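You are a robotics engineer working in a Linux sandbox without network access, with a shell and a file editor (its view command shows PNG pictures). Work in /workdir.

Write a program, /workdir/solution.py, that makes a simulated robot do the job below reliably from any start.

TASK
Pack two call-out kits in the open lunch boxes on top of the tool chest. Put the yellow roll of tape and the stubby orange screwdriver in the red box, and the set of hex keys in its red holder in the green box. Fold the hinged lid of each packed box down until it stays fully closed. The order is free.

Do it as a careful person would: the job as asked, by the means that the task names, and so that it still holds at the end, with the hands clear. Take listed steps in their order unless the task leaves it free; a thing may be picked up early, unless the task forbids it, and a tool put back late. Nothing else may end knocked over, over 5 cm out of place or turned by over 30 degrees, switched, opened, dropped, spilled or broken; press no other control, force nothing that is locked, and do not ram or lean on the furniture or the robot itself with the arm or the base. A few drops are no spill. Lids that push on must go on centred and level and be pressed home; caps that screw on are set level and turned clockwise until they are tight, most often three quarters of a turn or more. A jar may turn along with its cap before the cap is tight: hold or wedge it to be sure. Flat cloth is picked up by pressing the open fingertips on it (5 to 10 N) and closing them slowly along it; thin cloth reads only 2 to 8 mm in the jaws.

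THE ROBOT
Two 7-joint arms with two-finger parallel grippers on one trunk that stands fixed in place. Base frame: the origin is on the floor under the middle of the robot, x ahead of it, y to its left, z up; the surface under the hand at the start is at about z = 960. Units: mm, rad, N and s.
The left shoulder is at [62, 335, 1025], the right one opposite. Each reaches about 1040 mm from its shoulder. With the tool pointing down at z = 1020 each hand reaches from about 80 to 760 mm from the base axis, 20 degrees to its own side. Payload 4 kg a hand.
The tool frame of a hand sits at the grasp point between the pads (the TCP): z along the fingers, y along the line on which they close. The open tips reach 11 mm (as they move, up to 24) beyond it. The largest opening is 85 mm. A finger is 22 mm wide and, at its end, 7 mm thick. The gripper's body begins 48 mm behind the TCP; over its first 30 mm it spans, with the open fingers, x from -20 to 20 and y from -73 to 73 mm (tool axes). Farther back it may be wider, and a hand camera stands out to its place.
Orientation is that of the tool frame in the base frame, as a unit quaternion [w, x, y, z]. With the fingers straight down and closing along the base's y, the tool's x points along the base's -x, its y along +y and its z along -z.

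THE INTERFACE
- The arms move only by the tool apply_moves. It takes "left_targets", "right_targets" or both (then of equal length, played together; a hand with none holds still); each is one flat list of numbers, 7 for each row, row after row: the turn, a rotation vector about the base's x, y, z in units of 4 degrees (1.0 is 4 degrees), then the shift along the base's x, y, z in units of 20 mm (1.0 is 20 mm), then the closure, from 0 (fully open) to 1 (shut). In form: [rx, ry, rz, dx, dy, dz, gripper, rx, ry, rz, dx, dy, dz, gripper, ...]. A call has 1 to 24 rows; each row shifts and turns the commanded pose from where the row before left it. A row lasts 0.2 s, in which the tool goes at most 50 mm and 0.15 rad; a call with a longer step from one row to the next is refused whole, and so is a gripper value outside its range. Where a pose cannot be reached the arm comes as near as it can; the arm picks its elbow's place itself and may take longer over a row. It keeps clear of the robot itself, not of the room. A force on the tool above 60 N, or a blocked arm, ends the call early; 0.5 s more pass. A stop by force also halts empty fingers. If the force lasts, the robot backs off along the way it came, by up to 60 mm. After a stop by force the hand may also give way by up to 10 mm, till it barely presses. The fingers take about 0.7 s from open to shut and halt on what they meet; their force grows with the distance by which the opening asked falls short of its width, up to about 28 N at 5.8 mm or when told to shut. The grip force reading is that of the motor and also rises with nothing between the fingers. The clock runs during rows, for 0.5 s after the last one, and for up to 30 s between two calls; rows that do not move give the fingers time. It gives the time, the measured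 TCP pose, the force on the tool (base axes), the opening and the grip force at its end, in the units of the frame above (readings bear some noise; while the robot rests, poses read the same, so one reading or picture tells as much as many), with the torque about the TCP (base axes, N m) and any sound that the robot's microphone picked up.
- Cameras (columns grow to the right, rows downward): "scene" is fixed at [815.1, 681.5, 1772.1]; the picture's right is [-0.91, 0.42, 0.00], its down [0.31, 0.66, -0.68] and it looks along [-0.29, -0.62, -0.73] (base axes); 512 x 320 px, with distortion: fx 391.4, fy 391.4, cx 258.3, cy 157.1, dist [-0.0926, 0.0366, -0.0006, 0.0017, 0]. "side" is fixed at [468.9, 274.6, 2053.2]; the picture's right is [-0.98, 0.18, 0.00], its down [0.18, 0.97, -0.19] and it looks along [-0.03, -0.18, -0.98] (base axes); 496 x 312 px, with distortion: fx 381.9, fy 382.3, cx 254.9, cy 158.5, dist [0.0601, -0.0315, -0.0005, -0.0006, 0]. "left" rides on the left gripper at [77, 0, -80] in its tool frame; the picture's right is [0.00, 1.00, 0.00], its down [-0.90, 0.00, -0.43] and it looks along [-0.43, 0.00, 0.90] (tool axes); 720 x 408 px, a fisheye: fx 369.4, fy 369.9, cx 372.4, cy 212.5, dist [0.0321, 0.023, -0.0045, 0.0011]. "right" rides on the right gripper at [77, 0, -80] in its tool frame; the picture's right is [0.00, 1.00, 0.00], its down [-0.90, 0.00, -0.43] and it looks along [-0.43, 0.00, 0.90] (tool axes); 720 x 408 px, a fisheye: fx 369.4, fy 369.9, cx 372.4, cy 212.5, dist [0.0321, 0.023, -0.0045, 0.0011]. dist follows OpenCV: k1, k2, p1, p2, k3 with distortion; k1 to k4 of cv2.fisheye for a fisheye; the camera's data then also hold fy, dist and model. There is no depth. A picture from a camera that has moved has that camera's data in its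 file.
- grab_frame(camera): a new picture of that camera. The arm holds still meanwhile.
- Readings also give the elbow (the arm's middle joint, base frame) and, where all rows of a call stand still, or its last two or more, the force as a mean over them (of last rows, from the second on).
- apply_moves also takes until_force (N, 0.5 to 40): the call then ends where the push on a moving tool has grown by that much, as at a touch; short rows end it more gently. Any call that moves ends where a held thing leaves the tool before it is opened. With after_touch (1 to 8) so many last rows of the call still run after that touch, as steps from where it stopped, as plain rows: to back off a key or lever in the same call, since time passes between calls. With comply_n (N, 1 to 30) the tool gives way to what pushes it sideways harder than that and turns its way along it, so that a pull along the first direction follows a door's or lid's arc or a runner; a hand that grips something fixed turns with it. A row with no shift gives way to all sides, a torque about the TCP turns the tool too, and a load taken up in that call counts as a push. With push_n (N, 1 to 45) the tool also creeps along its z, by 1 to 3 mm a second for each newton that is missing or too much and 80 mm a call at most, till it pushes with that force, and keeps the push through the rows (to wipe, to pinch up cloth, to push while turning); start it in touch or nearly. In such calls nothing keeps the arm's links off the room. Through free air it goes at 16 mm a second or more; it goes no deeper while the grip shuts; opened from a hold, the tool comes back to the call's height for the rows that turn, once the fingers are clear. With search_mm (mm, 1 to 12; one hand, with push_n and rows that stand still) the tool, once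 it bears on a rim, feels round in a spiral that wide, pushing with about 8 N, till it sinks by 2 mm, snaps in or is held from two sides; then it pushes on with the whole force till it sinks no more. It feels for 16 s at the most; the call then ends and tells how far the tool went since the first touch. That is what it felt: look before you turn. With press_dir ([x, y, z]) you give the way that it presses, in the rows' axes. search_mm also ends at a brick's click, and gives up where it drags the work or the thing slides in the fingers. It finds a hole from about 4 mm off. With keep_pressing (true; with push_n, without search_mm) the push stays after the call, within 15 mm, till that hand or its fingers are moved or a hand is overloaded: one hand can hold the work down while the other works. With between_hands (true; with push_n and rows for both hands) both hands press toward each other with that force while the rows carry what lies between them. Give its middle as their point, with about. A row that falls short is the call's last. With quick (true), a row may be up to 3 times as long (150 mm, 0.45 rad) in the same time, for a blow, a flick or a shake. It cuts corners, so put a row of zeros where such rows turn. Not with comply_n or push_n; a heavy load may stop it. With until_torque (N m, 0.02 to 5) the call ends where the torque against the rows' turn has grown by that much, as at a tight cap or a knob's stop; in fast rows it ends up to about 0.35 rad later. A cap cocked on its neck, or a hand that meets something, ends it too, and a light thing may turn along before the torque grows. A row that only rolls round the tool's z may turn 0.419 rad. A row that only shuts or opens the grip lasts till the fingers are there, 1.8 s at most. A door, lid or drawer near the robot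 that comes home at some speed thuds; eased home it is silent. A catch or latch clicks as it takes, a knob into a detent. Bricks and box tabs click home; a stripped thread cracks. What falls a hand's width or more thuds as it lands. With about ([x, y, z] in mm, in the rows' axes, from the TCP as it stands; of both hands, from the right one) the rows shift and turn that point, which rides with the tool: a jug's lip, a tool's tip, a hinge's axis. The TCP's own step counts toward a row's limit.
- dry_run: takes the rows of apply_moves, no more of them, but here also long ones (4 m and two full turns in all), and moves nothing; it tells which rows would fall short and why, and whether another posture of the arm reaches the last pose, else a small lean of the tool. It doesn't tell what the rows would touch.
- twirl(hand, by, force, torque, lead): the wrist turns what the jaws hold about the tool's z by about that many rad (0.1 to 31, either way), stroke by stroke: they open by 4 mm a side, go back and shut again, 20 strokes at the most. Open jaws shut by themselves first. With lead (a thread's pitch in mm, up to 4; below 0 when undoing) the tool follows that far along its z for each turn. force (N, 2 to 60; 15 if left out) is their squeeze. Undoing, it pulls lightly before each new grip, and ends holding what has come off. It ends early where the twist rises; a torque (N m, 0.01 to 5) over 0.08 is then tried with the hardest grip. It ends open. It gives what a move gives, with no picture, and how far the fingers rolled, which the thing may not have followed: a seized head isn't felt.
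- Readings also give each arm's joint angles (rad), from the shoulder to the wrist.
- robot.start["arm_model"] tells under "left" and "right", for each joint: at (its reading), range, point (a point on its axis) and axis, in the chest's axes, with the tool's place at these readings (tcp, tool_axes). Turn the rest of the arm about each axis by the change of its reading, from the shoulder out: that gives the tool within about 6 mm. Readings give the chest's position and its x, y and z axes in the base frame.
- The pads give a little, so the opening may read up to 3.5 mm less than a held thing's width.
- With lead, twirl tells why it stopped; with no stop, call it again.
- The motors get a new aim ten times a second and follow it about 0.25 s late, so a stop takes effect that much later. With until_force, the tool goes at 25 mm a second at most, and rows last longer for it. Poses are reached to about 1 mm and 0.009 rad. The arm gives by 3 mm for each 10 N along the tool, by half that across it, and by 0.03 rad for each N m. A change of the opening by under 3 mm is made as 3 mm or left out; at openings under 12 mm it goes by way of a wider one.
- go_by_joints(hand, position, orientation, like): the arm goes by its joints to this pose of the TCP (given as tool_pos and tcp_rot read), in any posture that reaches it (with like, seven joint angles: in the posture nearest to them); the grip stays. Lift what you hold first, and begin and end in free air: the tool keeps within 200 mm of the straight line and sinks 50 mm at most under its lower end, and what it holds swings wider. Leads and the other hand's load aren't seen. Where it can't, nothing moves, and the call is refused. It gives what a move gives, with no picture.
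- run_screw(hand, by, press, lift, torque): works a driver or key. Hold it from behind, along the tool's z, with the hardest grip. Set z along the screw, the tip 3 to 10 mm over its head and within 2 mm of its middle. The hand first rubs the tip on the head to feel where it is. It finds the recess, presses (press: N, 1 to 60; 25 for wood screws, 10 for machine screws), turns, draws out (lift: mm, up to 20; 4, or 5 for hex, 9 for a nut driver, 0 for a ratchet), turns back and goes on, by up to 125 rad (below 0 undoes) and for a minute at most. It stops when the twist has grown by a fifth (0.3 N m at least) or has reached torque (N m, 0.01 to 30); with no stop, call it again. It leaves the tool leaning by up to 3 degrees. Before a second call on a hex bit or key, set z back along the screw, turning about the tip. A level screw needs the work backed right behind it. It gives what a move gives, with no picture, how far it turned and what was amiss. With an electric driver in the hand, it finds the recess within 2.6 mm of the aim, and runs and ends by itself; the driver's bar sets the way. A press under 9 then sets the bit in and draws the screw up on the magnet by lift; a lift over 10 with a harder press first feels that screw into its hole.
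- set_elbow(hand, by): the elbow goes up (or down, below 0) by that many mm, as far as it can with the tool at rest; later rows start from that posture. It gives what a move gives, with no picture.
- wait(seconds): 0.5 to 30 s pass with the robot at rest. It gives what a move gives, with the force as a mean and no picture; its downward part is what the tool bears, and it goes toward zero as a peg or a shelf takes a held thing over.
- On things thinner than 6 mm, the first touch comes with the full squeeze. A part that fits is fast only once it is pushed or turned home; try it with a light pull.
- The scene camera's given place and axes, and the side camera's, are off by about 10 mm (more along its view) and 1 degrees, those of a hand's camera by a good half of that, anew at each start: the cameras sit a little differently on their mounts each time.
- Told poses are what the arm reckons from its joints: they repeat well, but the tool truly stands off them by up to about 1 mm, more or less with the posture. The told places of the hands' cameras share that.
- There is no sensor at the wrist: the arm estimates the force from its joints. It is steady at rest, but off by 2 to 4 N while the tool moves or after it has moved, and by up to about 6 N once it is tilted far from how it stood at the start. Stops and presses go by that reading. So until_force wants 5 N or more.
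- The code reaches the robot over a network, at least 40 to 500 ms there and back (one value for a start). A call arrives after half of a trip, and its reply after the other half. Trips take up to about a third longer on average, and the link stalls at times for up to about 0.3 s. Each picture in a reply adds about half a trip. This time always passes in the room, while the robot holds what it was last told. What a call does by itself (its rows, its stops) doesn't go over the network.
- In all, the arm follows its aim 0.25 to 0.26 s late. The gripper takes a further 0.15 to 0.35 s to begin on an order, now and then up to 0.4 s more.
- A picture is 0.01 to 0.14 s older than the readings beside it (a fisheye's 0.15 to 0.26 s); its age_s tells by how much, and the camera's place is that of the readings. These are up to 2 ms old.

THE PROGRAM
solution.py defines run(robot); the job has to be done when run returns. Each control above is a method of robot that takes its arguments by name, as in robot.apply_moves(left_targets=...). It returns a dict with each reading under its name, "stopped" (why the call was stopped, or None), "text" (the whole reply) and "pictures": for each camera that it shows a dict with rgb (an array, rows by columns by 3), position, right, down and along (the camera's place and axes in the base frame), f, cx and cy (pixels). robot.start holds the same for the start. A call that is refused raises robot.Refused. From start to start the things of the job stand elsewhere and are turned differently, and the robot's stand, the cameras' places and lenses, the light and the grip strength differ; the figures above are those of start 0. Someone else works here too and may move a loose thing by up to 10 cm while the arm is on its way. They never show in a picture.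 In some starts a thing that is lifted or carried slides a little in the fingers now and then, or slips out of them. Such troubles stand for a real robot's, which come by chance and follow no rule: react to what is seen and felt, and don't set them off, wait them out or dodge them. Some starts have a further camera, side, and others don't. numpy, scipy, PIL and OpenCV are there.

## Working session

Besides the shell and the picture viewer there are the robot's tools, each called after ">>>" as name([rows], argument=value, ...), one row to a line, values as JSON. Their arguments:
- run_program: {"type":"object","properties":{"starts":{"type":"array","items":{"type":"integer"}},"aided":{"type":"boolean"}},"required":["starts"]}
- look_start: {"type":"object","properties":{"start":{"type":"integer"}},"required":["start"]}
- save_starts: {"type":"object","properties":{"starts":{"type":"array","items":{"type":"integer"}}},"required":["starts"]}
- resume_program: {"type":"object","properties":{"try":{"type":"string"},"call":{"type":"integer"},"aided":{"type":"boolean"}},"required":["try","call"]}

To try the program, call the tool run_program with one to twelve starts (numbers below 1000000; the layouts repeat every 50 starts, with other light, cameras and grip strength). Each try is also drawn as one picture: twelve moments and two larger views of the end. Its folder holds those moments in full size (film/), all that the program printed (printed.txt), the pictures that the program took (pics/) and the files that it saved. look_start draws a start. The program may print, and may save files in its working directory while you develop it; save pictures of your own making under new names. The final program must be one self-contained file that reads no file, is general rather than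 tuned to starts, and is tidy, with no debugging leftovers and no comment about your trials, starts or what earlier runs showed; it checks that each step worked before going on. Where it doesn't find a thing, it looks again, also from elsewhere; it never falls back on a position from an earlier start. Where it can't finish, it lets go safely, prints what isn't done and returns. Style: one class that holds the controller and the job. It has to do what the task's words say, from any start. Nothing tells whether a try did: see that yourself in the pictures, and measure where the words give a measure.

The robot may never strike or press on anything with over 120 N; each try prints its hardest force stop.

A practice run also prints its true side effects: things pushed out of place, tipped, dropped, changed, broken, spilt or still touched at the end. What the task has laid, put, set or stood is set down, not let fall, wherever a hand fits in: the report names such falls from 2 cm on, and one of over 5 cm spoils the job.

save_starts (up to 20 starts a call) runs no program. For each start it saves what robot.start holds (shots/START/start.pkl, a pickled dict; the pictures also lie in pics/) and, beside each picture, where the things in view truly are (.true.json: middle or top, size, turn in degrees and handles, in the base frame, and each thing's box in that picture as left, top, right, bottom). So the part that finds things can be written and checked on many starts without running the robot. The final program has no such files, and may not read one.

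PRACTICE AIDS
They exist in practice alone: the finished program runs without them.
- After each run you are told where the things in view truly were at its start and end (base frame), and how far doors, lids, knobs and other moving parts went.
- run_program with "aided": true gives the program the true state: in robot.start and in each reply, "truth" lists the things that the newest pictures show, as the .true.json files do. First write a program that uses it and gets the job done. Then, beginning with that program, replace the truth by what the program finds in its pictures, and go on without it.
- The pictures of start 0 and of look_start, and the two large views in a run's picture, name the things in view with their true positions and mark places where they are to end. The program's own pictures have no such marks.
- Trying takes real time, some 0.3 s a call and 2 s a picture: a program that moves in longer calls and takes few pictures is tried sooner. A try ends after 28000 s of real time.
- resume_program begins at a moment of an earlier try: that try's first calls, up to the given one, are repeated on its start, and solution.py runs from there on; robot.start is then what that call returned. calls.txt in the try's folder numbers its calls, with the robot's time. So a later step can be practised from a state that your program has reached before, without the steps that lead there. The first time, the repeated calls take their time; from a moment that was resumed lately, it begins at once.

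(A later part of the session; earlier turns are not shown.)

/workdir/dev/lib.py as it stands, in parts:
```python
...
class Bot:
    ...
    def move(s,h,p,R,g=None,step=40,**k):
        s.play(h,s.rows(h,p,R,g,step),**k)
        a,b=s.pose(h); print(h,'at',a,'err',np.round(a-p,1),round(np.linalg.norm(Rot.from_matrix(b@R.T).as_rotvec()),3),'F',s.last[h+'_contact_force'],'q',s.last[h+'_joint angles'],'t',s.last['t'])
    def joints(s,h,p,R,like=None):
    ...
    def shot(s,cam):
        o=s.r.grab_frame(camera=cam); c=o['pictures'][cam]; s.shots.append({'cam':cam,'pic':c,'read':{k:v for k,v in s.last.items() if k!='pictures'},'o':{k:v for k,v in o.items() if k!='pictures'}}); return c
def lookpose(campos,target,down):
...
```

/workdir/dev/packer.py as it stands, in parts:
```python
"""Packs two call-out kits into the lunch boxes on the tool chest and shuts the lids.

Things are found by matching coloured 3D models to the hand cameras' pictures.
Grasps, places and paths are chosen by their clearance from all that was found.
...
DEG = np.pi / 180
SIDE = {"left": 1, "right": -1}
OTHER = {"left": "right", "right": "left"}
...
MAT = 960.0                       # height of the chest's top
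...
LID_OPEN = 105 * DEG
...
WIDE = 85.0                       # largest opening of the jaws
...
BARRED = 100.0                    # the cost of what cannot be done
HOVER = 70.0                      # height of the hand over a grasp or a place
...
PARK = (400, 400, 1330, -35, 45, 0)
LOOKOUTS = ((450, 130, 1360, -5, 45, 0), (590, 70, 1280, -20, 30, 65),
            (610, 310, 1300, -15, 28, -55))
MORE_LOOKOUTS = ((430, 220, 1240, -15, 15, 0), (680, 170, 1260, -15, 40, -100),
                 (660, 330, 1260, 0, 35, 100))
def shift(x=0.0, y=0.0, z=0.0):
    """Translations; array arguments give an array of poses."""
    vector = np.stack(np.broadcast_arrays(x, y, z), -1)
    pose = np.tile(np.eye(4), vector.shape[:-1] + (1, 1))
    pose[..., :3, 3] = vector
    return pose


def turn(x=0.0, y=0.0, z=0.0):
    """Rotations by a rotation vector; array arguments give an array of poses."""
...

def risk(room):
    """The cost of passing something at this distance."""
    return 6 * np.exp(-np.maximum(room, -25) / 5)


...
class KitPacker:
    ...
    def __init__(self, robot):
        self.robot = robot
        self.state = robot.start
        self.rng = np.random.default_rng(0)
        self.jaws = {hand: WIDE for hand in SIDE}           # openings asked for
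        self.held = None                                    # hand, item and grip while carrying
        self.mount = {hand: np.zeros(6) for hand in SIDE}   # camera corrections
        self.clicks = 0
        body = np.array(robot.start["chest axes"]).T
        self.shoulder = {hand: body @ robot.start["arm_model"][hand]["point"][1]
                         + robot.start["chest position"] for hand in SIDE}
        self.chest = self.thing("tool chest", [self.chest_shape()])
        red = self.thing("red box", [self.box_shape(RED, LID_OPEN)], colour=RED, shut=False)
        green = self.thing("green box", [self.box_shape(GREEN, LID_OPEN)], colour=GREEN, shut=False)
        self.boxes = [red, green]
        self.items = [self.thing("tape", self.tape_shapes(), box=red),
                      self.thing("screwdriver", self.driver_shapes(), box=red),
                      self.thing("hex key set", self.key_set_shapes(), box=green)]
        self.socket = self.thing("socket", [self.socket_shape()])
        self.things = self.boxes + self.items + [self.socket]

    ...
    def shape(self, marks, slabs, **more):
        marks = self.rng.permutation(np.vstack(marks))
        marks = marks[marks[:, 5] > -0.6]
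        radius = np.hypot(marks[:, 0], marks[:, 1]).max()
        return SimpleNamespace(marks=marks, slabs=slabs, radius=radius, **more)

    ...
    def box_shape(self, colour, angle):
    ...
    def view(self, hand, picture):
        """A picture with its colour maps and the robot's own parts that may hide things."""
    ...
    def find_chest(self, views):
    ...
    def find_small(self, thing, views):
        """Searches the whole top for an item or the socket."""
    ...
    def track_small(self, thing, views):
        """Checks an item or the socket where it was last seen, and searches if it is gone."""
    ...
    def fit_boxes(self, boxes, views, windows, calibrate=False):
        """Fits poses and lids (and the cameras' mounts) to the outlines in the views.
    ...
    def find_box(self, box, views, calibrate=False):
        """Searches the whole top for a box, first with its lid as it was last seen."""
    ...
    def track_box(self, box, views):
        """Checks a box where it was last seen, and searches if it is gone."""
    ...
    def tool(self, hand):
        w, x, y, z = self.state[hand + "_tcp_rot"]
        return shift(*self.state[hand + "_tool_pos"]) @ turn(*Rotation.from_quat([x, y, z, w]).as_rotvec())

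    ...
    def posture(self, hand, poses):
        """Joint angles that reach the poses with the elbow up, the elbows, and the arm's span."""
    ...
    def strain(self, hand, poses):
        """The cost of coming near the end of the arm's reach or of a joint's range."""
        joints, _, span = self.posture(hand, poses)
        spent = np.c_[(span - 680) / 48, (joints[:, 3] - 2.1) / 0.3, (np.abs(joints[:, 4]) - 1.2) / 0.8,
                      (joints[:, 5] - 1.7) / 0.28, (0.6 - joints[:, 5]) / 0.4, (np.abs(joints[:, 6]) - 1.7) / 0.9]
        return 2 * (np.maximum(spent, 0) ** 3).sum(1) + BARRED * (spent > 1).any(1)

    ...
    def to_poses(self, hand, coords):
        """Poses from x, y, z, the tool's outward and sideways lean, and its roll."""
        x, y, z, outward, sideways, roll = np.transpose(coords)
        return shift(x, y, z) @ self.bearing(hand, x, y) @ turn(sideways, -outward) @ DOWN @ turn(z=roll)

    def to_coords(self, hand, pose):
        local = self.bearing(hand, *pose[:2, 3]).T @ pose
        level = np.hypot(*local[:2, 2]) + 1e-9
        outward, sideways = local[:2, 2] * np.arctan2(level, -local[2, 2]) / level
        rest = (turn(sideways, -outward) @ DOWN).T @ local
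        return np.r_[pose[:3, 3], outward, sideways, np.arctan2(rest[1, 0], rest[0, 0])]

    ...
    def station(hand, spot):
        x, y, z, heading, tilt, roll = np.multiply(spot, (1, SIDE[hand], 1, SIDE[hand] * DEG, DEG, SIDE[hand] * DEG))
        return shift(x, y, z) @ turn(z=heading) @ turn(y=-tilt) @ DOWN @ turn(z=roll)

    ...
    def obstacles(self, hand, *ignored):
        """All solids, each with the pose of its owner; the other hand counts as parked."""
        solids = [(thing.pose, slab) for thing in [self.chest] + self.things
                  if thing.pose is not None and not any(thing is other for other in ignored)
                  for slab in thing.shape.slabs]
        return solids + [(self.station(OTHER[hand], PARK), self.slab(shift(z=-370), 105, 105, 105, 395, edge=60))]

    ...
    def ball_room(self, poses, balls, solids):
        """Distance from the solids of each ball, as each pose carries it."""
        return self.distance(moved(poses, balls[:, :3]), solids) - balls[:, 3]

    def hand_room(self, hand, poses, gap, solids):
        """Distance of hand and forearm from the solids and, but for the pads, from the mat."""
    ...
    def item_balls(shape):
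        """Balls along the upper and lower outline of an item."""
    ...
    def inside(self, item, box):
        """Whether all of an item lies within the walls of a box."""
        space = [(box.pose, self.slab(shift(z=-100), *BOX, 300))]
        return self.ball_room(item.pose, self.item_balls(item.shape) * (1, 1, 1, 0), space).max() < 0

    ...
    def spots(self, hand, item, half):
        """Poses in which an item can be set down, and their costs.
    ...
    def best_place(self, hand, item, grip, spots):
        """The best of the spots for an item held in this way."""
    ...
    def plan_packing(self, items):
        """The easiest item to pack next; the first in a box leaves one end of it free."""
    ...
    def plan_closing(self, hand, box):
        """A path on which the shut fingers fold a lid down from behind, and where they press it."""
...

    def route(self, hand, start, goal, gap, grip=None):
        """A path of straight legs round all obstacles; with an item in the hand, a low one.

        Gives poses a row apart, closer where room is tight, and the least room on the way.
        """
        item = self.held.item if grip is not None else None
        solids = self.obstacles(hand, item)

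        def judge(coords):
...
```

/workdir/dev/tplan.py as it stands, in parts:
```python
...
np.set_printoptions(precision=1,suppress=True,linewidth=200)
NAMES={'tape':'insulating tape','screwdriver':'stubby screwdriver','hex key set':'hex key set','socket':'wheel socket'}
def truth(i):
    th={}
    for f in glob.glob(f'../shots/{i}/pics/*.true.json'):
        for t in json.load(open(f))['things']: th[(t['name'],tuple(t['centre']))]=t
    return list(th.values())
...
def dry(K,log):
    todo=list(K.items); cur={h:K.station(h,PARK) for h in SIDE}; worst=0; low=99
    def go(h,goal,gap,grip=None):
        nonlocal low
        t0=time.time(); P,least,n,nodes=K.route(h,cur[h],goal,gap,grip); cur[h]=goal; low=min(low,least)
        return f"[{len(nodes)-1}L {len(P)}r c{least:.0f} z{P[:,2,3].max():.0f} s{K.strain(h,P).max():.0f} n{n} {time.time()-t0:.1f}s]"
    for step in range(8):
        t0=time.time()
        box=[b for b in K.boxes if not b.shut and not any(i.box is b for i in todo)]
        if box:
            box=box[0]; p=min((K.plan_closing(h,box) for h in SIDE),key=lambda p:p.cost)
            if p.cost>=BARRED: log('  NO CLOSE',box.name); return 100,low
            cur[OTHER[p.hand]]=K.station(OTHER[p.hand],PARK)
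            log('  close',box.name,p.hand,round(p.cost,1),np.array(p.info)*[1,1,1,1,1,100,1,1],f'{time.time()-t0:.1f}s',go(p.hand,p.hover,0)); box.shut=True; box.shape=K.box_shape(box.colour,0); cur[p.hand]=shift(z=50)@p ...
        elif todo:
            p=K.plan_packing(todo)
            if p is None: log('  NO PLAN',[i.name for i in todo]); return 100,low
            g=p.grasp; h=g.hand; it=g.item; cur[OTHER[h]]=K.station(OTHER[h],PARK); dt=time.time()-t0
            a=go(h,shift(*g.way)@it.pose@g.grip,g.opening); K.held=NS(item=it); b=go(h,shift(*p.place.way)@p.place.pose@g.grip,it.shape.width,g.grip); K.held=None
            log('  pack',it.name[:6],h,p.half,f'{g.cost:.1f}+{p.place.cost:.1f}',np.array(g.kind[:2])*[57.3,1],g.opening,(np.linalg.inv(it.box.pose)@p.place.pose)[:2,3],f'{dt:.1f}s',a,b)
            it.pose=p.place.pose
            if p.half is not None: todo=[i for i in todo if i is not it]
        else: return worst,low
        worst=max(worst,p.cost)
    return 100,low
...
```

```bash
cd /workdir/dev; cp packer.py packer_v0.py
python3 - <<'EOF'
s=open('packer.py').read()
i=s.index('    def route(self, hand, start, goal, gap, grip=None):')
s=s[:i]+'''    def route(self, hand, start, goal, gap):
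        """Poses, a row apart, on straight legs round all obstacles; a load is carried low."""
        item = self.held and self.held.item
        solids = self.obstacles(hand, item)
        balls = item and self.item_balls(item.shape)

        def judge(coords):
            poses = self.to_poses(hand, coords)
            room = self.hand_room(hand, poses, gap, solids)
            toll = 1 + self.strain(hand, poses)
            if item:
                load = poses @ np.linalg.inv(self.held.grip)
                room = np.minimum(room, self.ball_room(load, balls, solids).min(1))
                toll += np.maximum(coords[:, 2] - MAT - 90, 0) / 30
            return toll + 2 * risk(room / 2.5) + BARRED * (room < 4), room

        def leg(i, j):
            return np.linspace(nodes[i], nodes[j], int(lengths[i, j] / 10) + 2)

        ends = np.array([self.to_coords(hand, start), self.to_coords(hand, goal)])
        exits = [self.to_coords(hand, pose) for end in (start, goal) for far in (40, 90, 150, 220)
                 for pose in (shift(z=far) @ end, end @ shift(z=-far))]
        count, low = 500, min(ends[:, 2].min(), MAT + 90)
        nodes = ends[0] + np.clip(self.rng.uniform(-0.25, 1.25, (count, 1)), 0, 1) * (ends[1] - ends[0])
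        nodes += self.rng.normal(size=(count, 6)) * (90, 90, 0, 0.25, 0.2, 0.4) * self.rng.uniform(0, 1.5, (count, 1))
        nodes[:, 2] = low + (1320 - low) * self.rng.uniform(size=count) ** 2
        nodes = np.vstack([exits, nodes])
        nodes = np.vstack([ends, nodes[judge(nodes)[0] < 20][:100]])
        tolls, rooms = judge(nodes)
        lengths = np.linalg.norm((nodes[:, None] - nodes) * (1, 1, 1, 200, 200, 120), axis=-1)
        first, second = np.triu_indices(len(nodes), 1)
        middles = judge((nodes[first] + nodes[second]) / 2)[0]
        tolls[:2] = 1
        costs = np.zeros_like(lengths)
        costs[first, second] = lengths[first, second] * (tolls[first] + 2 * middles + tolls[second]) / 4 + 25
        costs, known, legs = costs + costs.T, set(), [(0, 0)]
        while not known.issuperset(legs):       # a leg's true cost is found once it seems to be needed
            for i, j in set(legs) - known:
                costs[i, j] = costs[j, i] = lengths[i, j] * judge(leg(i, j))[0].mean() + 25
                known |= {(i, j), (j, i)}
            previous, path = dijkstra(costs, indices=0, return_predecessors=True)[1], [1]
            while path[0] != 0:
                path.insert(0, previous[path[0]])
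            legs = list(zip(path, path[1:]))
        rows, least = [], np.inf
        for i, j in legs:
            coords = leg(i, j)
            room = judge(coords)[1]
            run = np.linspace(0, lengths[i, j], len(coords))
            pace = np.minimum(np.clip(room, 14, 28 if item else 40), 10 + 0.7 * np.minimum(run, run[::-1]))
            clock = np.r_[0, np.cumsum(np.diff(run) / pace[1:])]
            turning = np.abs(nodes[j, 3:] - nodes[i, 3:]).sum()
            ticks = np.linspace(0, clock[-1], int(max(clock[-1], turning / 0.08)) + 2)[1:]
            rows.append(np.stack([np.interp(ticks, clock, column) for column in coords.T], 1))
            least = min(least, room.min())
        self.note("route", hand, len(legs), sum(map(len, rows)), least, len(known))
        require(least > min(2, *rooms[:2] - 1), f"no free way for the {hand} hand")
        return self.to_poses(hand, np.vstack(rows))

    # ------------------------------------------------------------------ moving

    def command(self, control, **arguments):
        """Runs a control and keeps its readings; gives why it was stopped, if it was."""
        self.state = control(**arguments)
        self.clicks += "heard: click" in self.state["text"]
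        if self.held:
            self.held.item.pose = self.tool(self.held.hand) @ np.linalg.inv(self.held.grip)
        return self.state["stopped"]

    def follow(self, hand, poses, **guard):
        """Takes a hand through the poses, one a row; tells whether it went all the way."""
        for first in range(0, len(poses), 24):
            chain = np.vstack([[self.tool(hand)], poses[first:first + 24]])
            spins = Rotation.from_matrix(chain[1:, :3, :3] @ chain[:-1, :3, :3].swapaxes(1, 2)).as_rotvec()
            rows = np.c_[spins / (4 * DEG), np.diff(chain[:, :3, 3], axis=0) / 20,
                         np.full(len(spins), 1 - self.jaws[hand] / WIDE)]
            stopped = self.command(self.robot.apply_moves, **{hand + "_targets": rows.ravel().tolist()}, **guard)
            self.note("moved", hand, chain[-1])
            if stopped or offset(self.tool(hand), chain[-1]) > 8:
                return False
        return True

    def glide(self, hand, goal, step=12, **guard):
        """Takes a hand straight to a pose, so many mm a row."""
        start = self.tool(hand)
        spin = Rotation.from_matrix(goal[:3, :3] @ start[:3, :3].T).as_rotvec()
        way = goal[:3, 3] - start[:3, 3]
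        count = int(max(np.linalg.norm(way) / step, np.linalg.norm(spin) / 0.06)) + 1
        shares = np.arange(1, count + 1) / count
        poses = turn(*np.outer(spin, shares)) @ start
        poses[:, :3, 3] = start[:3, 3] + np.outer(shares, way)
        return self.follow(hand, poses, **guard)

    def travel(self, hand, goal):
        """Takes a hand to a pose round all obstacles, once the other one is out of the way."""
        for arm, pose in ((OTHER[hand], self.station(OTHER[hand], PARK)), (hand, goal)):
            if offset(self.tool(arm), pose) > 4:
                arrived = self.follow(arm, self.route(arm, self.tool(arm), pose, self.gap(arm)))
                self.check_load()
                require(arrived, f"the {arm} hand did not get where it was sent")

    def set_jaws(self, hand, opening):
        self.jaws[hand] = opening
        self.follow(hand, np.tile(self.tool(hand), (6, 1, 1)))

    def unfold(self, hand):
        """Parks a hand that is up in free air by its joints, with the elbow up."""
        pose = self.station(hand, PARK)
        x, y, z, w = Rotation.from_matrix(pose[:3, :3]).as_quat().tolist()
        self.command(self.robot.go_by_joints, hand=hand, position=pose[:3, 3].tolist(),
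                     orientation=[w, x, y, z], like=self.posture(hand, pose[None])[0][0].tolist())

    # ------------------------------------------------------------------ looking

    def snap(self, *hands):
        """New views from the hands' cameras, taken at rest."""
        self.command(self.robot.wait, seconds=0.5)
        return [self.view(hand, self.robot.grab_frame(camera=hand)["pictures"][hand]) for hand in hands]

    def exposed(self):
        """The small things that are neither in a hand nor under a lid."""
        return [item for item in self.items
                if not item.box.shut and not (self.held and self.held.item is item)] + [self.socket]

    def survey(self, lookouts, views=()):
        """Looks at the whole top from several places with each hand, and finds everything anew."""
        views = list(views)
        for hand in sorted(SIDE, key=lambda hand: -offset(self.tool(hand), self.station(hand, PARK))):
            for spot in lookouts:
                self.travel(hand, self.station(hand, spot))
                views += self.snap(hand)
        first = any(box.pose is None for box in self.boxes)
        if first:
            self.find_chest(views)
            require(not self.chest.lost, "the tool chest was not found")
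        for box in self.boxes:
            self.find_box(box, views, calibrate=first)
        if first and not any(box.lost for box in self.boxes):
            for box in self.boxes:
                if abs(box.shape.angle - LID_OPEN) < 8 * DEG:
                    box.shape = self.box_shape(box.colour, LID_OPEN)
            self.fit_boxes(self.boxes, views, (10, 6, 4, 3), calibrate=True)
            self.find_chest(views)
        for thing in self.exposed():
            self.find_small(thing, views)

    def observe(self):
        """Brings all positions up to date from where the hands stand."""
        views = self.snap(*SIDE)
        for box in self.boxes:
            before = box.pose
            contents = [thing for thing in self.exposed() if not thing.lost and self.inside(thing, box)]
            self.track_box(box, views)
            for thing in contents:
                thing.pose = box.pose @ np.linalg.inv(before) @ thing.pose
        for thing in self.exposed():
            self.track_small(thing, views)
        self.note("observed", views)

    # ------------------------------------------------------------------ the job

    def check_load(self):
        """Notices when a held item is no longer between the fingers."""
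        if self.held and self.gap(self.held.hand) < self.held.gap - 12:
            item, self.held = self.held.item, None
            item.pose, item.lost = None, True
            require(False, f"the {item.name} slipped out of the fingers")

    def way_is_free(self, hand, pose, way, gap, item):
        poses = shift(*np.outer(way, np.linspace(0, 1, 8))) @ pose
        return self.hand_room(hand, poses, gap, self.obstacles(hand, item)).min() > 0

    def pick(self, grasp):
        """Takes an item, looking at it again on the way down, and lifts it."""
        hand, item = grasp.hand, grasp.item
        planned = item.pose
        hover = shift(*grasp.way) @ planned @ grasp.grip
        self.set_jaws(hand, grasp.opening)
        self.travel(hand, hover)
        self.exit = hand, hover
        for share in (0.5, 0):
            self.observe()
            require(not item.lost and offset(item.pose, planned) < 10
                    and self.way_is_free(hand, item.pose @ grasp.grip, grasp.way, grasp.opening, item),
                    f"things are not where they were round the {item.name}")
            require(self.glide(hand, shift(*share * grasp.way) @ item.pose @ grasp.grip, 4, until_force=8),
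                    f"the fingers met something on the way to the {item.name}")
        self.set_jaws(hand, 0)
        gap = self.gap(hand)
        self.note("gripped", item.name, gap)
        if not -7 < gap - item.shape.width < 4:
            self.set_jaws(hand, grasp.opening)
            require(False, f"the fingers did not close on the {item.name}")
        self.held = SimpleNamespace(hand=hand, item=item, grip=grasp.grip, gap=gap)
        self.glide(hand, shift(*grasp.way) @ self.tool(hand), 8)
        self.exit = None
        self.check_load()

    def put(self, half):
        """Sets the held item down by touch, in its box or on the mat, and looks at it there."""
        hand, item, grip = self.held.hand, self.held.item, self.held.grip
        box, opening = item.box, min(item.shape.width + 10, WIDE)
        place = self.best_place(hand, item, grip, self.spots(hand, item, half))
        require(place.cost < BARRED, f"no room to set the {item.name} down")
        planned = box.pose
        hover = shift(*place.way) @ place.pose @ grip
        self.travel(hand, hover)
        self.observe()
        goal = place.pose @ grip
        if half is not None:
            require(not box.lost and offset(box.pose, planned) < 8, f"the {box.name} is not where it was")
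            goal = box.pose @ np.linalg.inv(planned) @ goal
        self.exit = hand, hover
        if self.glide(hand, shift(*0.15 * place.way) @ goal, 4, until_force=8):
            self.glide(hand, shift(z=-6) @ goal, 1.5, until_force=7)
        self.check_load()
        height = self.tool(hand)[2, 3] - goal[2, 3]
        self.note("touched", height)
        require(height < 12, f"the {item.name} met something on its way down")
        self.held = None
        item.pose = goal @ np.linalg.inv(grip)
        self.set_jaws(hand, opening)
        self.withdraw()
        self.observe()

    def withdraw(self):
        """Backs a hand that is down among the things out along the way it came."""
        if self.exit:
            (hand, pose), self.exit = self.exit, None
            self.glide(hand, pose, 8)
            self.check_load()

    def close(self, box):
        """Folds a lid down along its arc, presses it home and checks that it stays there."""
        plan = min((self.plan_closing(hand, box) for hand in SIDE), key=lambda plan: plan.cost)
        require(plan.cost < BARRED, f"no way to reach behind the lid of the {box.name}")
        self.note("closing", box.name, plan.hand, plan.cost, plan.info)
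        hand, planned = plan.hand, box.pose
        self.set_jaws(hand, 0)
        self.travel(hand, plan.hover)
        self.observe()
        require(not box.lost and offset(box.pose, planned) < 8, f"the {box.name} is not where it was")
        require(not self.unpacked(box), f"the {box.name} is no longer packed")
        correction, clicks = box.pose @ np.linalg.inv(planned), self.clicks
        self.exit = hand, plan.hover
        require(self.glide(hand, correction @ plan.arc[0], 4, until_force=8),
                f"the fingers met something on the way behind the lid of the {box.name}")
        folded = self.follow(hand, correction @ plan.arc[1:], until_force=10)
        self.exit = hand, shift(z=30) @ self.tool(hand)
        require(folded, f"the lid of the {box.name} did not give way")
        press = correction @ plan.press
        self.exit = hand, shift(z=HOVER) @ press
        self.command(self.robot.wait, seconds=1)
        if self.glide(hand, shift(z=15) @ press, 5, until_force=10):
            self.glide(hand, shift(z=-10) @ press, 1.5, until_force=12)
        height = self.tool(hand)[2, 3] - press[2, 3]
        self.withdraw()
        box.shape, box.shut = self.box_shape(box.colour, 0), True
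        self.observe()
        self.note("pressed", height, self.clicks - clicks, box.shape.angle / DEG)
        box.shut = not box.lost and box.shape.angle < 4 * DEG and (self.clicks > clicks or abs(height) < 4)
        require(box.shut, f"the lid of the {box.name} did not stay shut")

    def unpacked(self, *boxes):
        return [item for item in self.items if any(item.box is box and not box.shut for box in boxes)
                and (item.lost or not self.inside(item, item.box))]

    def step(self):
        """Does the next part of the job that the state of things calls for."""
        self.withdraw()
        if self.held:
            return self.put(self.half)
        if any(thing.lost for thing in self.boxes + self.unpacked(*self.boxes)):
            self.surveys += 1
            return self.survey(LOOKOUTS if self.surveys % 2 else LOOKOUTS + MORE_LOOKOUTS)
        for box in self.boxes:
            if not box.shut and not self.unpacked(box):
                return self.close(box)
        plan = self.plan_packing(self.unpacked(*self.boxes))
        require(plan, "no way to take hold of what is left")
        self.note("packing", plan.grasp.item.name, plan.grasp.hand, plan.half, plan.grasp.cost, plan.place.cost,
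                  np.degrees(plan.grasp.kind[0]), plan.grasp.opening)
        self.half = plan.half
        self.pick(plan.grasp)

    def run(self):
        views = [self.view(hand, self.state["pictures"][hand]) for hand in SIDE]
        for hand in ("right", "left"):
            self.unfold(hand)
        self.survey(LOOKOUTS, views)
        for _ in range(24):
            if all(box.shut for box in self.boxes):
                break
            try:
                self.step()
            except (RuntimeError, self.robot.Refused) as setback:
                print(f"Trying again: {setback}.")
        self.withdraw()
        for hand in SIDE:
            self.travel(hand, self.station(hand, PARK))

    def note(self, *a): pass
'''
s=s.replace('''def risk(room):''','''def offset(pose, other):
    """How far two poses lie apart, 50 mm out from their origins."""
    change = (pose - other)[:3]
    return np.linalg.norm(change[:, 3]) + 50 * np.linalg.norm(change[:, :3], axis=0).max()


def require(condition, setback):
    if not condition:
        raise RuntimeError(setback)


def risk(room):''')
s=s.replace('''        self.clicks = 0
''','''        self.exit = self.half = None
        self.clicks = self.surveys = 0
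''')
open('packer.py','w').write(s)
EOF
cat > wrap.py <<'EOF'
import sys,pickle,time,traceback,numpy as np,cv2
import packer
from packer import *
np.set_printoptions(precision=1,suppress=True,linewidth=200)
NAMES={'tape':'insulating tape','screwdriver':'stubby screwdriver','hex key set':'hex key set','socket':'wheel socket'}
def fmt(a):
    if isinstance(a,(float,np.floating)): return f'{a:.2f}'
    if isinstance(a,tuple): return '('+' '.join(map(fmt,a))+')'
    return str(a)
class Spy:
    def __init__(s,r,K): s.r=r; s.K=K; s.start=r.start; s.Refused=r.Refused; s.n=0; s.pics=0
    def __getattr__(s,name):
        f=getattr(s.r,name)
        def g(**k):
            s.n+=1
            o=f(**k)
            if name=='grab_frame':
                s.pics+=1
                for t in o.get('truth') or []: s.K.truth[t['name']+('' if t['name']!='lunch box' else '')]=t
                s.K.newtruth+=o.get('truth') or []
                s.K.store.append((s.n,k['camera'],{a:b for a,b in o['pictures'][k['camera']].items() if a!='rgb'},cv2.imencode('.png',o['pictures'][k['camera']]['rgb'])[1],{a:b for a,b in s.K.state.items() if a not in('pictures','arm_model')},o.get('truth')))
            else:
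                extra=[l for l in o['text'].split('\n') if 'heard' in l or 'reach' in l or 'slip' in l or 'left the' in l]
                if o['stopped'] or extra: s.K.log('   !!',name,'stopped:',o['stopped'],extra)
            return o
        return g
class Debug(KitPacker):
    def __init__(s,robot):
        s.truth={}; s.newtruth=[]; s.store=[]; s.f=open('log.txt','w'); s.t0=time.time(); s.models=[]
        super().__init__(Spy(robot,s))
    def log(s,*a):
        print(f'{s.robot.n:3d} {s.state["t"]:5.0f}s',*map(fmt,a),file=s.f,flush=True)
    def err(s,t):
        if t.pose is None: return 'LOST'
        T=[x for x in s.newtruth if x['name']==NAMES.get(t.name,'lunch box')]
        if not T: return '-'
        T=min(T[::-1],key=lambda x:np.linalg.norm(t.pose[:2,3]-x['centre'][:2]))
        yaw=np.degrees(np.arctan2(t.pose[1,0],t.pose[0,0]))
        return np.r_[t.pose[:2,3]-T['centre'][:2],((yaw-T['yaw']+180)%360-180)*(t.shape.symmetry<24)]
    def note(s,*a):
        if a[0]=='moved':
            h,goal=a[1:]; T=s.tool(h); q=np.array(s.state[h+'_joint angles']); dq=q-s.posture(h,T[None])[0][0]
            s.log('     mv',h,T[:3,3],'off',T[:3,3]-goal[:3,3],'F',np.array(s.state[h+'_contact_force']),'gap',s.gap(h),'q3',q[2],'dq',np.abs(dq).max()); return
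        if a[0]=='observed':
            s.models.append((s.robot.n,{t.name:(t.pose,getattr(t.shape,'angle',None),t.lost) for t in s.things+[s.chest]},dict(s.mount)))
            if s.newtruth: s.log('   err',*[f'{t.name[:5]}{s.err(t)}' for t in s.things])
            s.newtruth=[]; return
        s.log('  ' if a[0] in('track','search','route') else '',*a)
    def survey(s,*a,**k):
        s.newtruth=[]; super().survey(*a,**k); s.note('observed')
    def step(s):
        try: super().step()
        except Exception as e: s.log('SETBACK',repr(e)); raise
def run(robot):
    K=Debug(robot)
    try: K.run()
    except Exception: K.log(traceback.format_exc()); print(traceback.format_exc()[-600:])
    K.log('END shut',[b.shut for b in K.boxes],'pics',K.robot.pics,'real',time.time()-K.t0)
    print('shut',[b.shut for b in K.boxes],'t',K.state['t'])
    pickle.dump({'start':{k:v for k,v in robot.start.items()},'store':K.store,'models':K.models},open('rec.pkl','wb'))
EOF
cat > ../solution.py <<'EOF'
import sys; sys.path.insert(0,'/workdir/dev')
from wrap import run
EOF
python3 - <<'EOF'
s=open('/workdir/dev/tplan.py').read()
s=s.replace('''        t0=time.time(); P,least,n,nodes=K.route(h,cur[h],goal,gap,grip); cur[h]=goal; low=min(low,least)
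        return f"[{len(nodes)-1}L {len(P)}r c{least:.0f} z{P[:,2,3].max():.0f} s{K.strain(h,P).max():.0f} n{n} {time.time()-t0:.1f}s]"''','''        t0=time.time(); last=[]; K.note=lambda *a:last.append(a)
        try: P=K.route(h,cur[h],goal,gap)
        except RuntimeError: P=goal[None]
        _,_,L,_,least,n=last[-1]; cur[h]=goal; low=min(low,least)
        return f"[{L}L {len(P)}r c{least:.0f} z{P[:,2,3].max():.0f} s{K.strain(h,P).max():.0f} n{n} {time.time()-t0:.1f}s]"''').replace('K.held=NS(item=it)','K.held=NS(item=it,grip=g.grip)')
open('/workdir/dev/tplan.py','w').write(s)
EOF
OMP_NUM_THREADS=1 python3 tplan.py 1 2 7
```

```text
== 1
  pack screwd left 1 0.2+0.6 [  0. -21.] 68 [46. 10.] 2.7s [1L 48r c52 z1327 s0 n3 0.1s] [3L 29r c32 z1073 s0 n11 0.1s]
  pack tape left 0 0.5+0.7 [20.  0.] 85.0 [-44.  10.] 1.0s [2L 20r c35 z1094 s0 n9 0.1s] [2L 37r c25 z1058 s0 n9 0.1s]
  close red box right 0.6 [  0.   30.   45.   15.  -45.   96.   24.8  17.7] 0.8s [1L 15r c52 z1323 s0 n3 0.1s]
  pack hex ke left 0 3.0+0.7 [44. 14.] 68 [11.  0.] 0.4s [2L 22r c19 z1322 s0 n107 0.1s] [4L 39r c21 z1075 s0 n19 0.1s]
  close green box right 0.5 [  0.   30.   22.5 -30.    0.   96.   24.2  17.8] 0.9s [1L 29r c48 z1327 s0 n3 0.1s]
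  worst 3.7 room 19
== 2
  pack hex ke right 0 2.5+0.3 [20.  0.] 44 [0. 0.] 2.2s [1L 14r c49 z1319 s0 n3 0.1s] [2L 28r c24 z1073 s0 n43 0.2s]
  close green box right 0.7 [30.  30.  22.5 30.  90.  96.1 24.3 15.5] 0.6s [3L 31r c26 z1220 s0 n19 0.1s]
  pack screwd left -1 0.8+3.4 [ 20. -21.] 68 [-56.   0.] 1.5s [1L 17r c41 z1321 s0 n3 0.1s] [1L 11r c23 z1062 s0 n83 0.2s]
  pack tape left 0 1.2+3.9 [44.  0.] 85.0 [55. 20.] 0.4s [2L 33r c23 z1077 s0 n41 0.1s] [2L 17r c25 z1058 s0 n9 0.1s]
  close red box left 1.0 [  0.   30.   30.  -30.  -45.   96.   26.8  11.5] 0.7s [3L 26r c35 z1252 s0 n13 0.1s]
  worst 5.1 room 23
== 7
  pack screwd left -1 0.2+0.6 [  0. -21.] 68 [-46. -10.] 2.2s [2L 34r c34 z1328 s0 n23 0.1s] [4L 33r c26 z1209 s0 n199 0.3s]
  pack tape left 0 2.6+2.9 [-30.   0.] 80 [44.  0.] 0.9s [4L 55r c15 z1258 s0 n115 0.2s] [3L 75r c18 z1058 s0 n19 0.1s]
  close red box right 0.5 [ 0.  30.  30.  30.   0.  96.2 23.7 17.7] 1.0s [1L 15r c53 z1323 s0 n3 0.1s]
  NO PLAN ['hex key set']
  worst 100.0 room 15
```

>>> run_program(starts=[1], aided=true)

```text
start 1: the program ran to its end; ended at 294 s after 128 calls; force stops 0; side effects: none; picture: runs/009_start1/film.png
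truly, at the start (base frame, mm): insulating tape middle [432.0, 142.0, 969.0], turned 9.0 degrees; lunch box middle [666.0, 235.0, 981.0], turned 172.0 degrees; stubby screwdriver middle [430.0, 1.0, 976.0], turned -114.0 degrees; lunch box lid middle [650.0, 124.0, 1070.0], turned to 105.0 degrees (shut 0.0, open 105.0); hex key set middle [418.0, -265.0, 974.0], turned 105.0 degrees; lunch box middle [587.0, -210.0, 981.0], turned 80.0 degrees; second lunch box lid middle [477.0, -190.0, 1070.0], turned to 105.0 degrees (shut 0.0, open 105.0); top tool chest drawer middle [461.0, 0.0, 872.0], slid to 0.0 (shut 0.0, open 375.0)
truly, at the end (base frame, mm): insulating tape middle [713.0, 239.0, 973.0], turned -105.0 degrees; lunch box middle [666.0, 235.0, 981.0], turned 172.0 degrees; stubby screwdriver middle [621.0, 232.0, 980.0], turned -142.0 degrees; lunch box lid middle [650.0, 124.0, 1070.0], turned to 105.0 degrees (shut 0.0, open 105.0); hex key set middle [418.0, -265.0, 974.0], turned 105.0 degrees; lunch box middle [587.0, -210.0, 981.0], turned 80.0 degrees; second lunch box lid middle [477.0, -190.0, 1070.0], turned to 105.0 degrees (shut 0.0, open 105.0)
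truly, parts that move: lunch box lid turns from 0 (shut) to 105 (open) degrees: 105 at the start, 105 to 105 on the way, 105 at the end; second lunch box lid turns from 0 (shut) to 105 (open) degrees: 105 at the start, 105 to 105 on the way, 105 at the end; top tool chest drawer slides from 0 (shut) to 375 (open) mm: 0 at the start, 0 to 0 on the way, 0 at the end; second tool chest drawer slides from 0 (shut) to 375 (open) mm: 0 at the start, 0 to 0 on the way, 0 at the end; shredder lid turns from 0 (shut) to 92 (open) degrees: -0 at the start, -0 to -0 on the way, -0 at the end
Trying again: things are not where they were round the tape.
Trying again: the tape slipped out of the fingers.
Trying again: no way to take hold of what is left.
Trying again: no way to take hold of what is left.
Trying again: no way to take hold of what is left.
Trying again: no way to take hold of what is left.
Trying again: no way to take hold of what is left.
Trying again: no way to take hold of what is left.
Trying again: no way to take hold of what is left.
Trying again: no way to take hold of what is left.
Trying again: no way to take hold of what is left.
Trying again: no way to take hold of what is left.
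Trying again: no way to take hold of what is left.
Trying again: no way to take hold of what is left.
Trying again: no way to take hold of what is left.
Trying again: no way to take hold of what is left.
Trying again: no way to take hold of what is left.
Trying again: no way to take hold of what is left.
shut [False, False] t 294.1
```

```bash
cd /workdir; cut -c1-200 runs/009_start1/log.txt | head -330 | grep -v "track socket" | sed -n 1,60p; echo ...; grep -n -v "mv \|track" runs/009_start1/log.txt | cut -c1-220 | sed -n 25,90p
```

```text
  2     9s    route left 1 29 374.84 3
  3    15s      mv left [ 446.7  149.7 1356.1] off [ 0.5 -0.6 -1.7] F [ 1.5 -0.8  1. ] gap 85.10 q3 -0.95 dq 1.67
  4    16s      mv left [ 449.8  130.7 1360.1] off [-0.2  0.7  0.1] F [ 1.8 -0.4  0.4] gap 85.10 q3 -1.01 dq 1.81
  6    17s    route left 1 24 313.41 3
  7    23s      mv left [ 589.9   70.8 1280.1] off [-0.1  0.8  0.1] F [ 0.7  0.  -0.4] gap 85.10 q3 -2.08 dq 2.75
  9    24s    route left 1 25 313.13 3
 10    30s      mv left [ 609.   307.3 1300. ] off [-0.7  0.3  0.3] F [ 0.5  0.1 -0.8] gap 85.10 q3 -1.85 dq 2.68
 11    31s      mv left [ 609.7  310.4 1300.2] off [-0.3  0.4  0.2] F [ 2.5 -0.2  0.4] gap 85.10 q3 -1.85 dq 2.67
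 13    32s    route left 1 26 337.26 3
 14    38s      mv left [ 405.   396.7 1328.1] off [-0.  -1.1 -1.2] F [2.3 1.2 0.9] gap 85.10 q3 -2.05 dq 2.05
 15    38s      mv left [ 399.9  400.7 1330.2] off [-0.1  0.7  0.2] F [1.4 0.2 0.6] gap 85.10 q3 -2.03 dq 2.03
 15    38s    route right 1 29 374.84 3
 16    44s      mv right [ 447. -151. 1356.] off [ 0.7 -0.7 -1.8] F [-6.2 -0.6  0.7] gap 85.10 q3 -0.95 dq 1.68
 17    46s      mv right [ 449.  -129.6 1360.6] off [-1.   0.4  0.6] F [-2.8 -1.  -1.7] gap 85.10 q3 -1.01 dq 1.83
 19    47s    route right 1 24 313.41 3
 20    52s      mv right [ 590.7  -70.2 1280.3] off [ 0.7 -0.2  0.3] F [-2.7  0.4  0.4] gap 85.10 q3 -2.08 dq 2.75
 22    54s    route right 1 25 313.94 3
 23    59s      mv right [ 610.5 -307.2 1299.2] off [ 0.7 -0.2 -0.6] F [-2.   0.9 -0.7] gap 85.10 q3 -1.85 dq 2.69
 24    60s      mv right [ 609.2 -310.1 1300.9] off [-0.8 -0.1  0.9] F [-0.5  1.2 -0.7] gap 85.10 q3 -1.84 dq 2.67
 26    61s    search red box 0.93 105.05
 26    61s    search green box 0.92 104.89
 26    61s    search tape 0.98 1.00 [430.7 142.2 960. ]
 26    61s    search screwdriver 0.95 1.00 [428.3  -0.4 960. ]
 26    61s    search hex key set 0.79 1.00 [ 416.9 -265.2  960. ]
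 26    61s    search socket 0.92 1.00 [714.5   0.3 960. ]
 26    61s    err red b[-1.7  0.1 -0.2] green[-1.  -0.  -0.1] tape[-1.3  0.2 -0. ] screw[-1.7 -1.4 -2. ] hex k[-1.1 -0.2 -0.6] socke[-0.5  0.3  0. ]
 26    61s  packing screwdriver left 1 0.18 0.59 0.00 68
 27    76s      mv left [ 399.8  400.9 1330.3] off [0. 0. 0.] F [ 2.7 -0.9 -0.2] gap 68.40 q3 -2.05 dq 2.05
 27    76s    route right 1 26 114.93 3
 28    81s      mv right [ 405.1 -397.6 1328.6] off [ 0.1  0.2 -0.7] F [-1.5  2.6  0. ] gap 85.10 q3 -2.03 dq 2.03
 29    82s      mv right [ 399.4 -400.  1330.6] off [-0.6  0.   0.6] F [-2.   1.7 -0.5] gap 85.10 q3 -2.05 dq 2.05
 29    82s    route left 1 47 50.00 3
 30    88s      mv left [ 420.3  195.5 1182.9] off [ 0.2  0.2 -0.4] F [-0.7  1.4  0.2] gap 68.40 q3 -2.35 dq 2.47
 31    93s      mv left [ 437.9   18.4 1056.4] off [ 0.4 -0.  -0.4] F [0.  0.1 0.8] gap 68.40 q3 -2.46 dq 2.81
 34    94s    track red box 3 0 [664.3 235.1 960. ] 105.13
 34    94s    track green box 143 136 [ 586.1 -210.4  960. ] 104.92
 34    94s    track tape 0.98 0.33 [430.7 142.7 960. ]
 34    94s    track screwdriver 0.89 1.00 [428.2   0.7 960. ]
 34    94s    track hex key set 0.92 1.00 [ 417.6 -267.6  960. ]
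 34    94s    err red b[-1.7  0.1 -0.2] green[-0.9 -0.4 -0.5] tape[-1.3  0.2 -0. ] screw[-1.8 -0.3 -0.2] hex k[-0.4 -2.6  0.5] socke[-0.5  0.3  0. ]
 35    97s      mv left [ 436.1   20.2 1021.4] off [-0.7  0.4 -0.4] F [0.6 1.3 1.2] gap 68.40 q3 -2.47 dq 2.80
 38    98s    track red box 3 0 [664.3 235.1 960. ] 105.13
 38    98s    track green box 132 130 [ 586.2 -210.8  960. ] 104.93
 38    98s    track tape 0.95 0.24 [431.2 141.7 960. ]
 38    98s    track screwdriver 0.86 1.00 [428.    0.2 960. ]
 38    98s    track hex key set 0.92 1.00 [ 417.  -265.7  960. ]
 38    98s    err red b[-1.7  0.1 -0.2] green[-0.8 -0.8 -0.4] tape[-1.3  0.2 -0. ] screw[-2.  -0.8 -0.8] hex k[-1.  -0.7  1.5] socke[-0.5  0.3  0. ]
 39   101s      mv left [437.1  18.7 985.8] off [ 0.3 -0.6 -1. ] F [0.5 1.2 0.4] gap 68.40 q3 -2.48 dq 2.80
 40   104s      mv left [437.2  18.9 986.9] off [0.1 0.2 1.1] F [-0.2  1.5  1. ] gap 35.70 q3 -2.48 dq 2.79
 40   104s  gripped screwdriver 35.70
 41   106s      mv left [ 437.2   19.6 1057.2] off [0.  0.7 0.3] F [-0.1  0.1 -1.4] gap 35.70 q3 -2.45 dq 2.80
 41   106s    route left 3 27 33.77 33
 42   112s      mv left [ 584.8  253.4 1063.1] off [ 0.8 -0.8 -1.6] F [1.6 0.9 0.3] gap 35.30 q3 -2.42 dq 2.85
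 43   114s      mv left [ 633.   244.7 1060.5] off [-1.1  0.4  0.7] F [ 0.4  1.  -0.3] gap 35.30 q3 -2.42 dq 2.92
 46   115s    track red box 67 53 [665.8 236.2 960. ] 106.17
 46   115s    track green box 121 121 [ 586.1 -210.6  960. ] 105.00
 46   115s    track tape 0.87 0.00 [431.7 144.2 960. ]
 46   115s    track hex key set 0.92 1.00 [ 417.3 -266.7  960. ]
 46   115s    err red b[-0.2  1.2  0. ] green[-0.9 -0.6 -0.4] tape[-1.3  0.2 -0. ] screw[-1.5  0.  -1.5] hex k[-0.7 -1.7  0.5] socke[-0.5  0.3  0. ]
 47   119s      mv left [635.2 244.1 999.6] off [-0.5 -1.2 -0.7] F [ 0.4  2.3 -0.4] gap 35.30 q3 -2.42 dq 2.89
...
75: 53   128s    err red b[-0.6  0.9 -0. ] green[-0.8 -0.6 -0.4] tape[-1.3  0.2 -0. ] screw[-1.5 -0.   0.2] hex k[-0.9 -0.7  1.5] socke[-0.5  0.3  0. ]
76: 53   128s  packing tape left 0 0.51 0.70 20.00 85.00
78: 54   132s    route left 2 13 33.57 13
86: 58   137s    err red b[-0.6  0.9 -0. ] green[-0.8 -0.6 -0.4] tape[-0.3  1.2 -0. ] screw[-1.5 -0.   0.2] hex k[-0.7 -1.7  1. ] socke[-0.5  0.3  0. ]
91: 62   141s    search tape 0.99 1.00 [460.8 233.1 960. ]
95: 62   141s    err red b[-0.6  0.9 -0. ] green[-0.9 -0.7 -0.4] tape[-0.2  1.1 -0. ] screw[-1.5 -0.   0.2] hex k[-0.8 -1.2  1. ] socke[-0.5  0.3  0. ]
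96: 62   141s SETBACK RuntimeError('things are not where they were round the tape')
98: 63   143s  packing tape left 0 0.51 0.70 20.00 85.00
100: 64   147s    route left 1 5 58.65 3
108: 68   149s    err red b[-0.6  0.9 -0. ] green[-0.8 -0.6 -0.3] tape[-0.2  1.1 -0. ] screw[-1.5 -0.   0.2] hex k[-0.7 -1.7  1. ] socke[-0.5  0.3  0. ]
116: 72   154s    err red b[-0.6  0.9 -0. ] green[-0.8 -0.6 -0.4] tape[-0.2  0.6 -0. ] screw[-1.5 -0.   0.2] hex k[-0.7 -1.7  1. ] socke[-0.5  0.3  0. ]
119: 74   159s  gripped tape 61.20
120: 75   159s    !! apply_moves stopped: stopped in row 7 (left hand): the held thing left the tool; the commanded pose is now the measured one ['stopped in row 7 (left hand): the held thing left the tool; the commanded
122: 75   161s    route left 2 23 26.30 23
124: 76   166s SETBACK RuntimeError('the tape slipped out of the fingers')
125: 76   166s    route left 2 28 41.59 27
128: 80   174s    route left 1 24 124.55 3
130: 83   181s    route left 1 25 113.50 3
133: 87   189s    route left 1 26 194.77 3
136: 89   196s    route right 1 29 195.49 3
139: 93   204s    route right 1 24 126.72 3
141: 96   211s    route right 1 25 113.65 3
144:100   219s    search red box 0.90 105.26
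145:100   219s    search green box 0.94 104.82
146:100   219s    search tape 0.96 1.00 [458.3 236.6 960. ]
147:100   219s    search screwdriver 0.68 0.62 [ 415.1 -233.1  960. ]
148:100   219s    search hex key set 0.84 0.75 [ 415.7 -264.5  960. ]
149:100   219s    search socket 0.94 1.00 [714.    0.3 960. ]
150:100   219s    err red b[-1.7  0.4 -0.2] green[-1.2  0.1 -0.1] tape[-0.7 -0.4  0. ] screw[-205.9 -465.1  -47.6] hex k[-2.3  0.5 -1.1] socke[-1.   0.3  0. ]
151:100   219s  packing tape left -1 0.51 0.73 20.00 85.00
153:101   228s    route right 1 26 113.43 3
156:103   235s    route left 1 34 59.41 3
165:108   244s    err red b[-1.7  0.4 -0.2] green[-1.  -0.2 -0.4] tape[-0.2  1.6  0. ] screw[-205.9 -465.1  -47.6] hex k[-1.1 -0.2  0.5] socke[-1.   0.3  0. ]
168:112   248s    search red box 0.67 88.33
174:112   248s    err red b[-1.1  0.9 -0.5] green[-1.  -0.4 -0.3] tape[-0.2  1.6  0. ] screw[-205.9 -465.1  -47.6] hex k[-0.8 -1.1  0.5] socke[-1.   0.3  0. ]
177:114   254s  gripped tape 61.90
179:115   257s    route left 2 33 18.82 21
187:120   266s    err red b[ 0.4  0.  -0.4] green[-1.  -0.4 -0.4] tape[-0.4 -0.3  0. ] screw[-202.5 -460.1  -44.6] hex k[-0.8 -1.1  0.5] socke[-1.   0.3  0. ]
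189:122   270s    !! apply_moves stopped: stopped in row 11 (left hand): the force on the tool changed by as much as was asked; the commanded pose now lies on the row's line, as far along as the tool got []
191:122   273s  touched 1.50
200:127   279s    err red b[ 0.5  0.1 -0.5] green[-1.  -0.3 -0.4] tape[0.2 0.7 0. ] screw[-202.5 -460.1  -44.6] hex k[-0.8 -1.1  0.5] socke[-1.   0.3  0. ]
201:127   279s SETBACK RuntimeError('no way to take hold of what is left')
202:127   279s SETBACK RuntimeError('no way to take hold of what is left')
203:127   279s SETBACK RuntimeError('no way to take hold of what is left')
204:127   279s SETBACK RuntimeError('no way to take hold of what is left')
205:127   279s SETBACK RuntimeError('no way to take hold of what is left')
206:127   279s SETBACK RuntimeError('no way to take hold of what is left')
207:127   279s SETBACK RuntimeError('no way to take hold of what is left')
208:127   279s SETBACK RuntimeError('no way to take hold of what is left')
209:127   279s SETBACK RuntimeError('no way to take hold of what is left')
210:127   279s SETBACK RuntimeError('no way to take hold of what is left')
211:127   279s SETBACK RuntimeError('no way to take hold of what is left')
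212:127   279s SETBACK RuntimeError('no way to take hold of what is left')
213:127   279s SETBACK RuntimeError('no way to take hold of what is left')
214:127   279s SETBACK RuntimeError('no way to take hold of what is left')
215:127   279s SETBACK RuntimeError('no way to take hold of what is left')
216:127   279s SETBACK RuntimeError('no way to take hold of what is left')
217:127   279s    route left 1 14 33.70 3
219:128   294s END shut [False, False] pics 36 real 514.53
```

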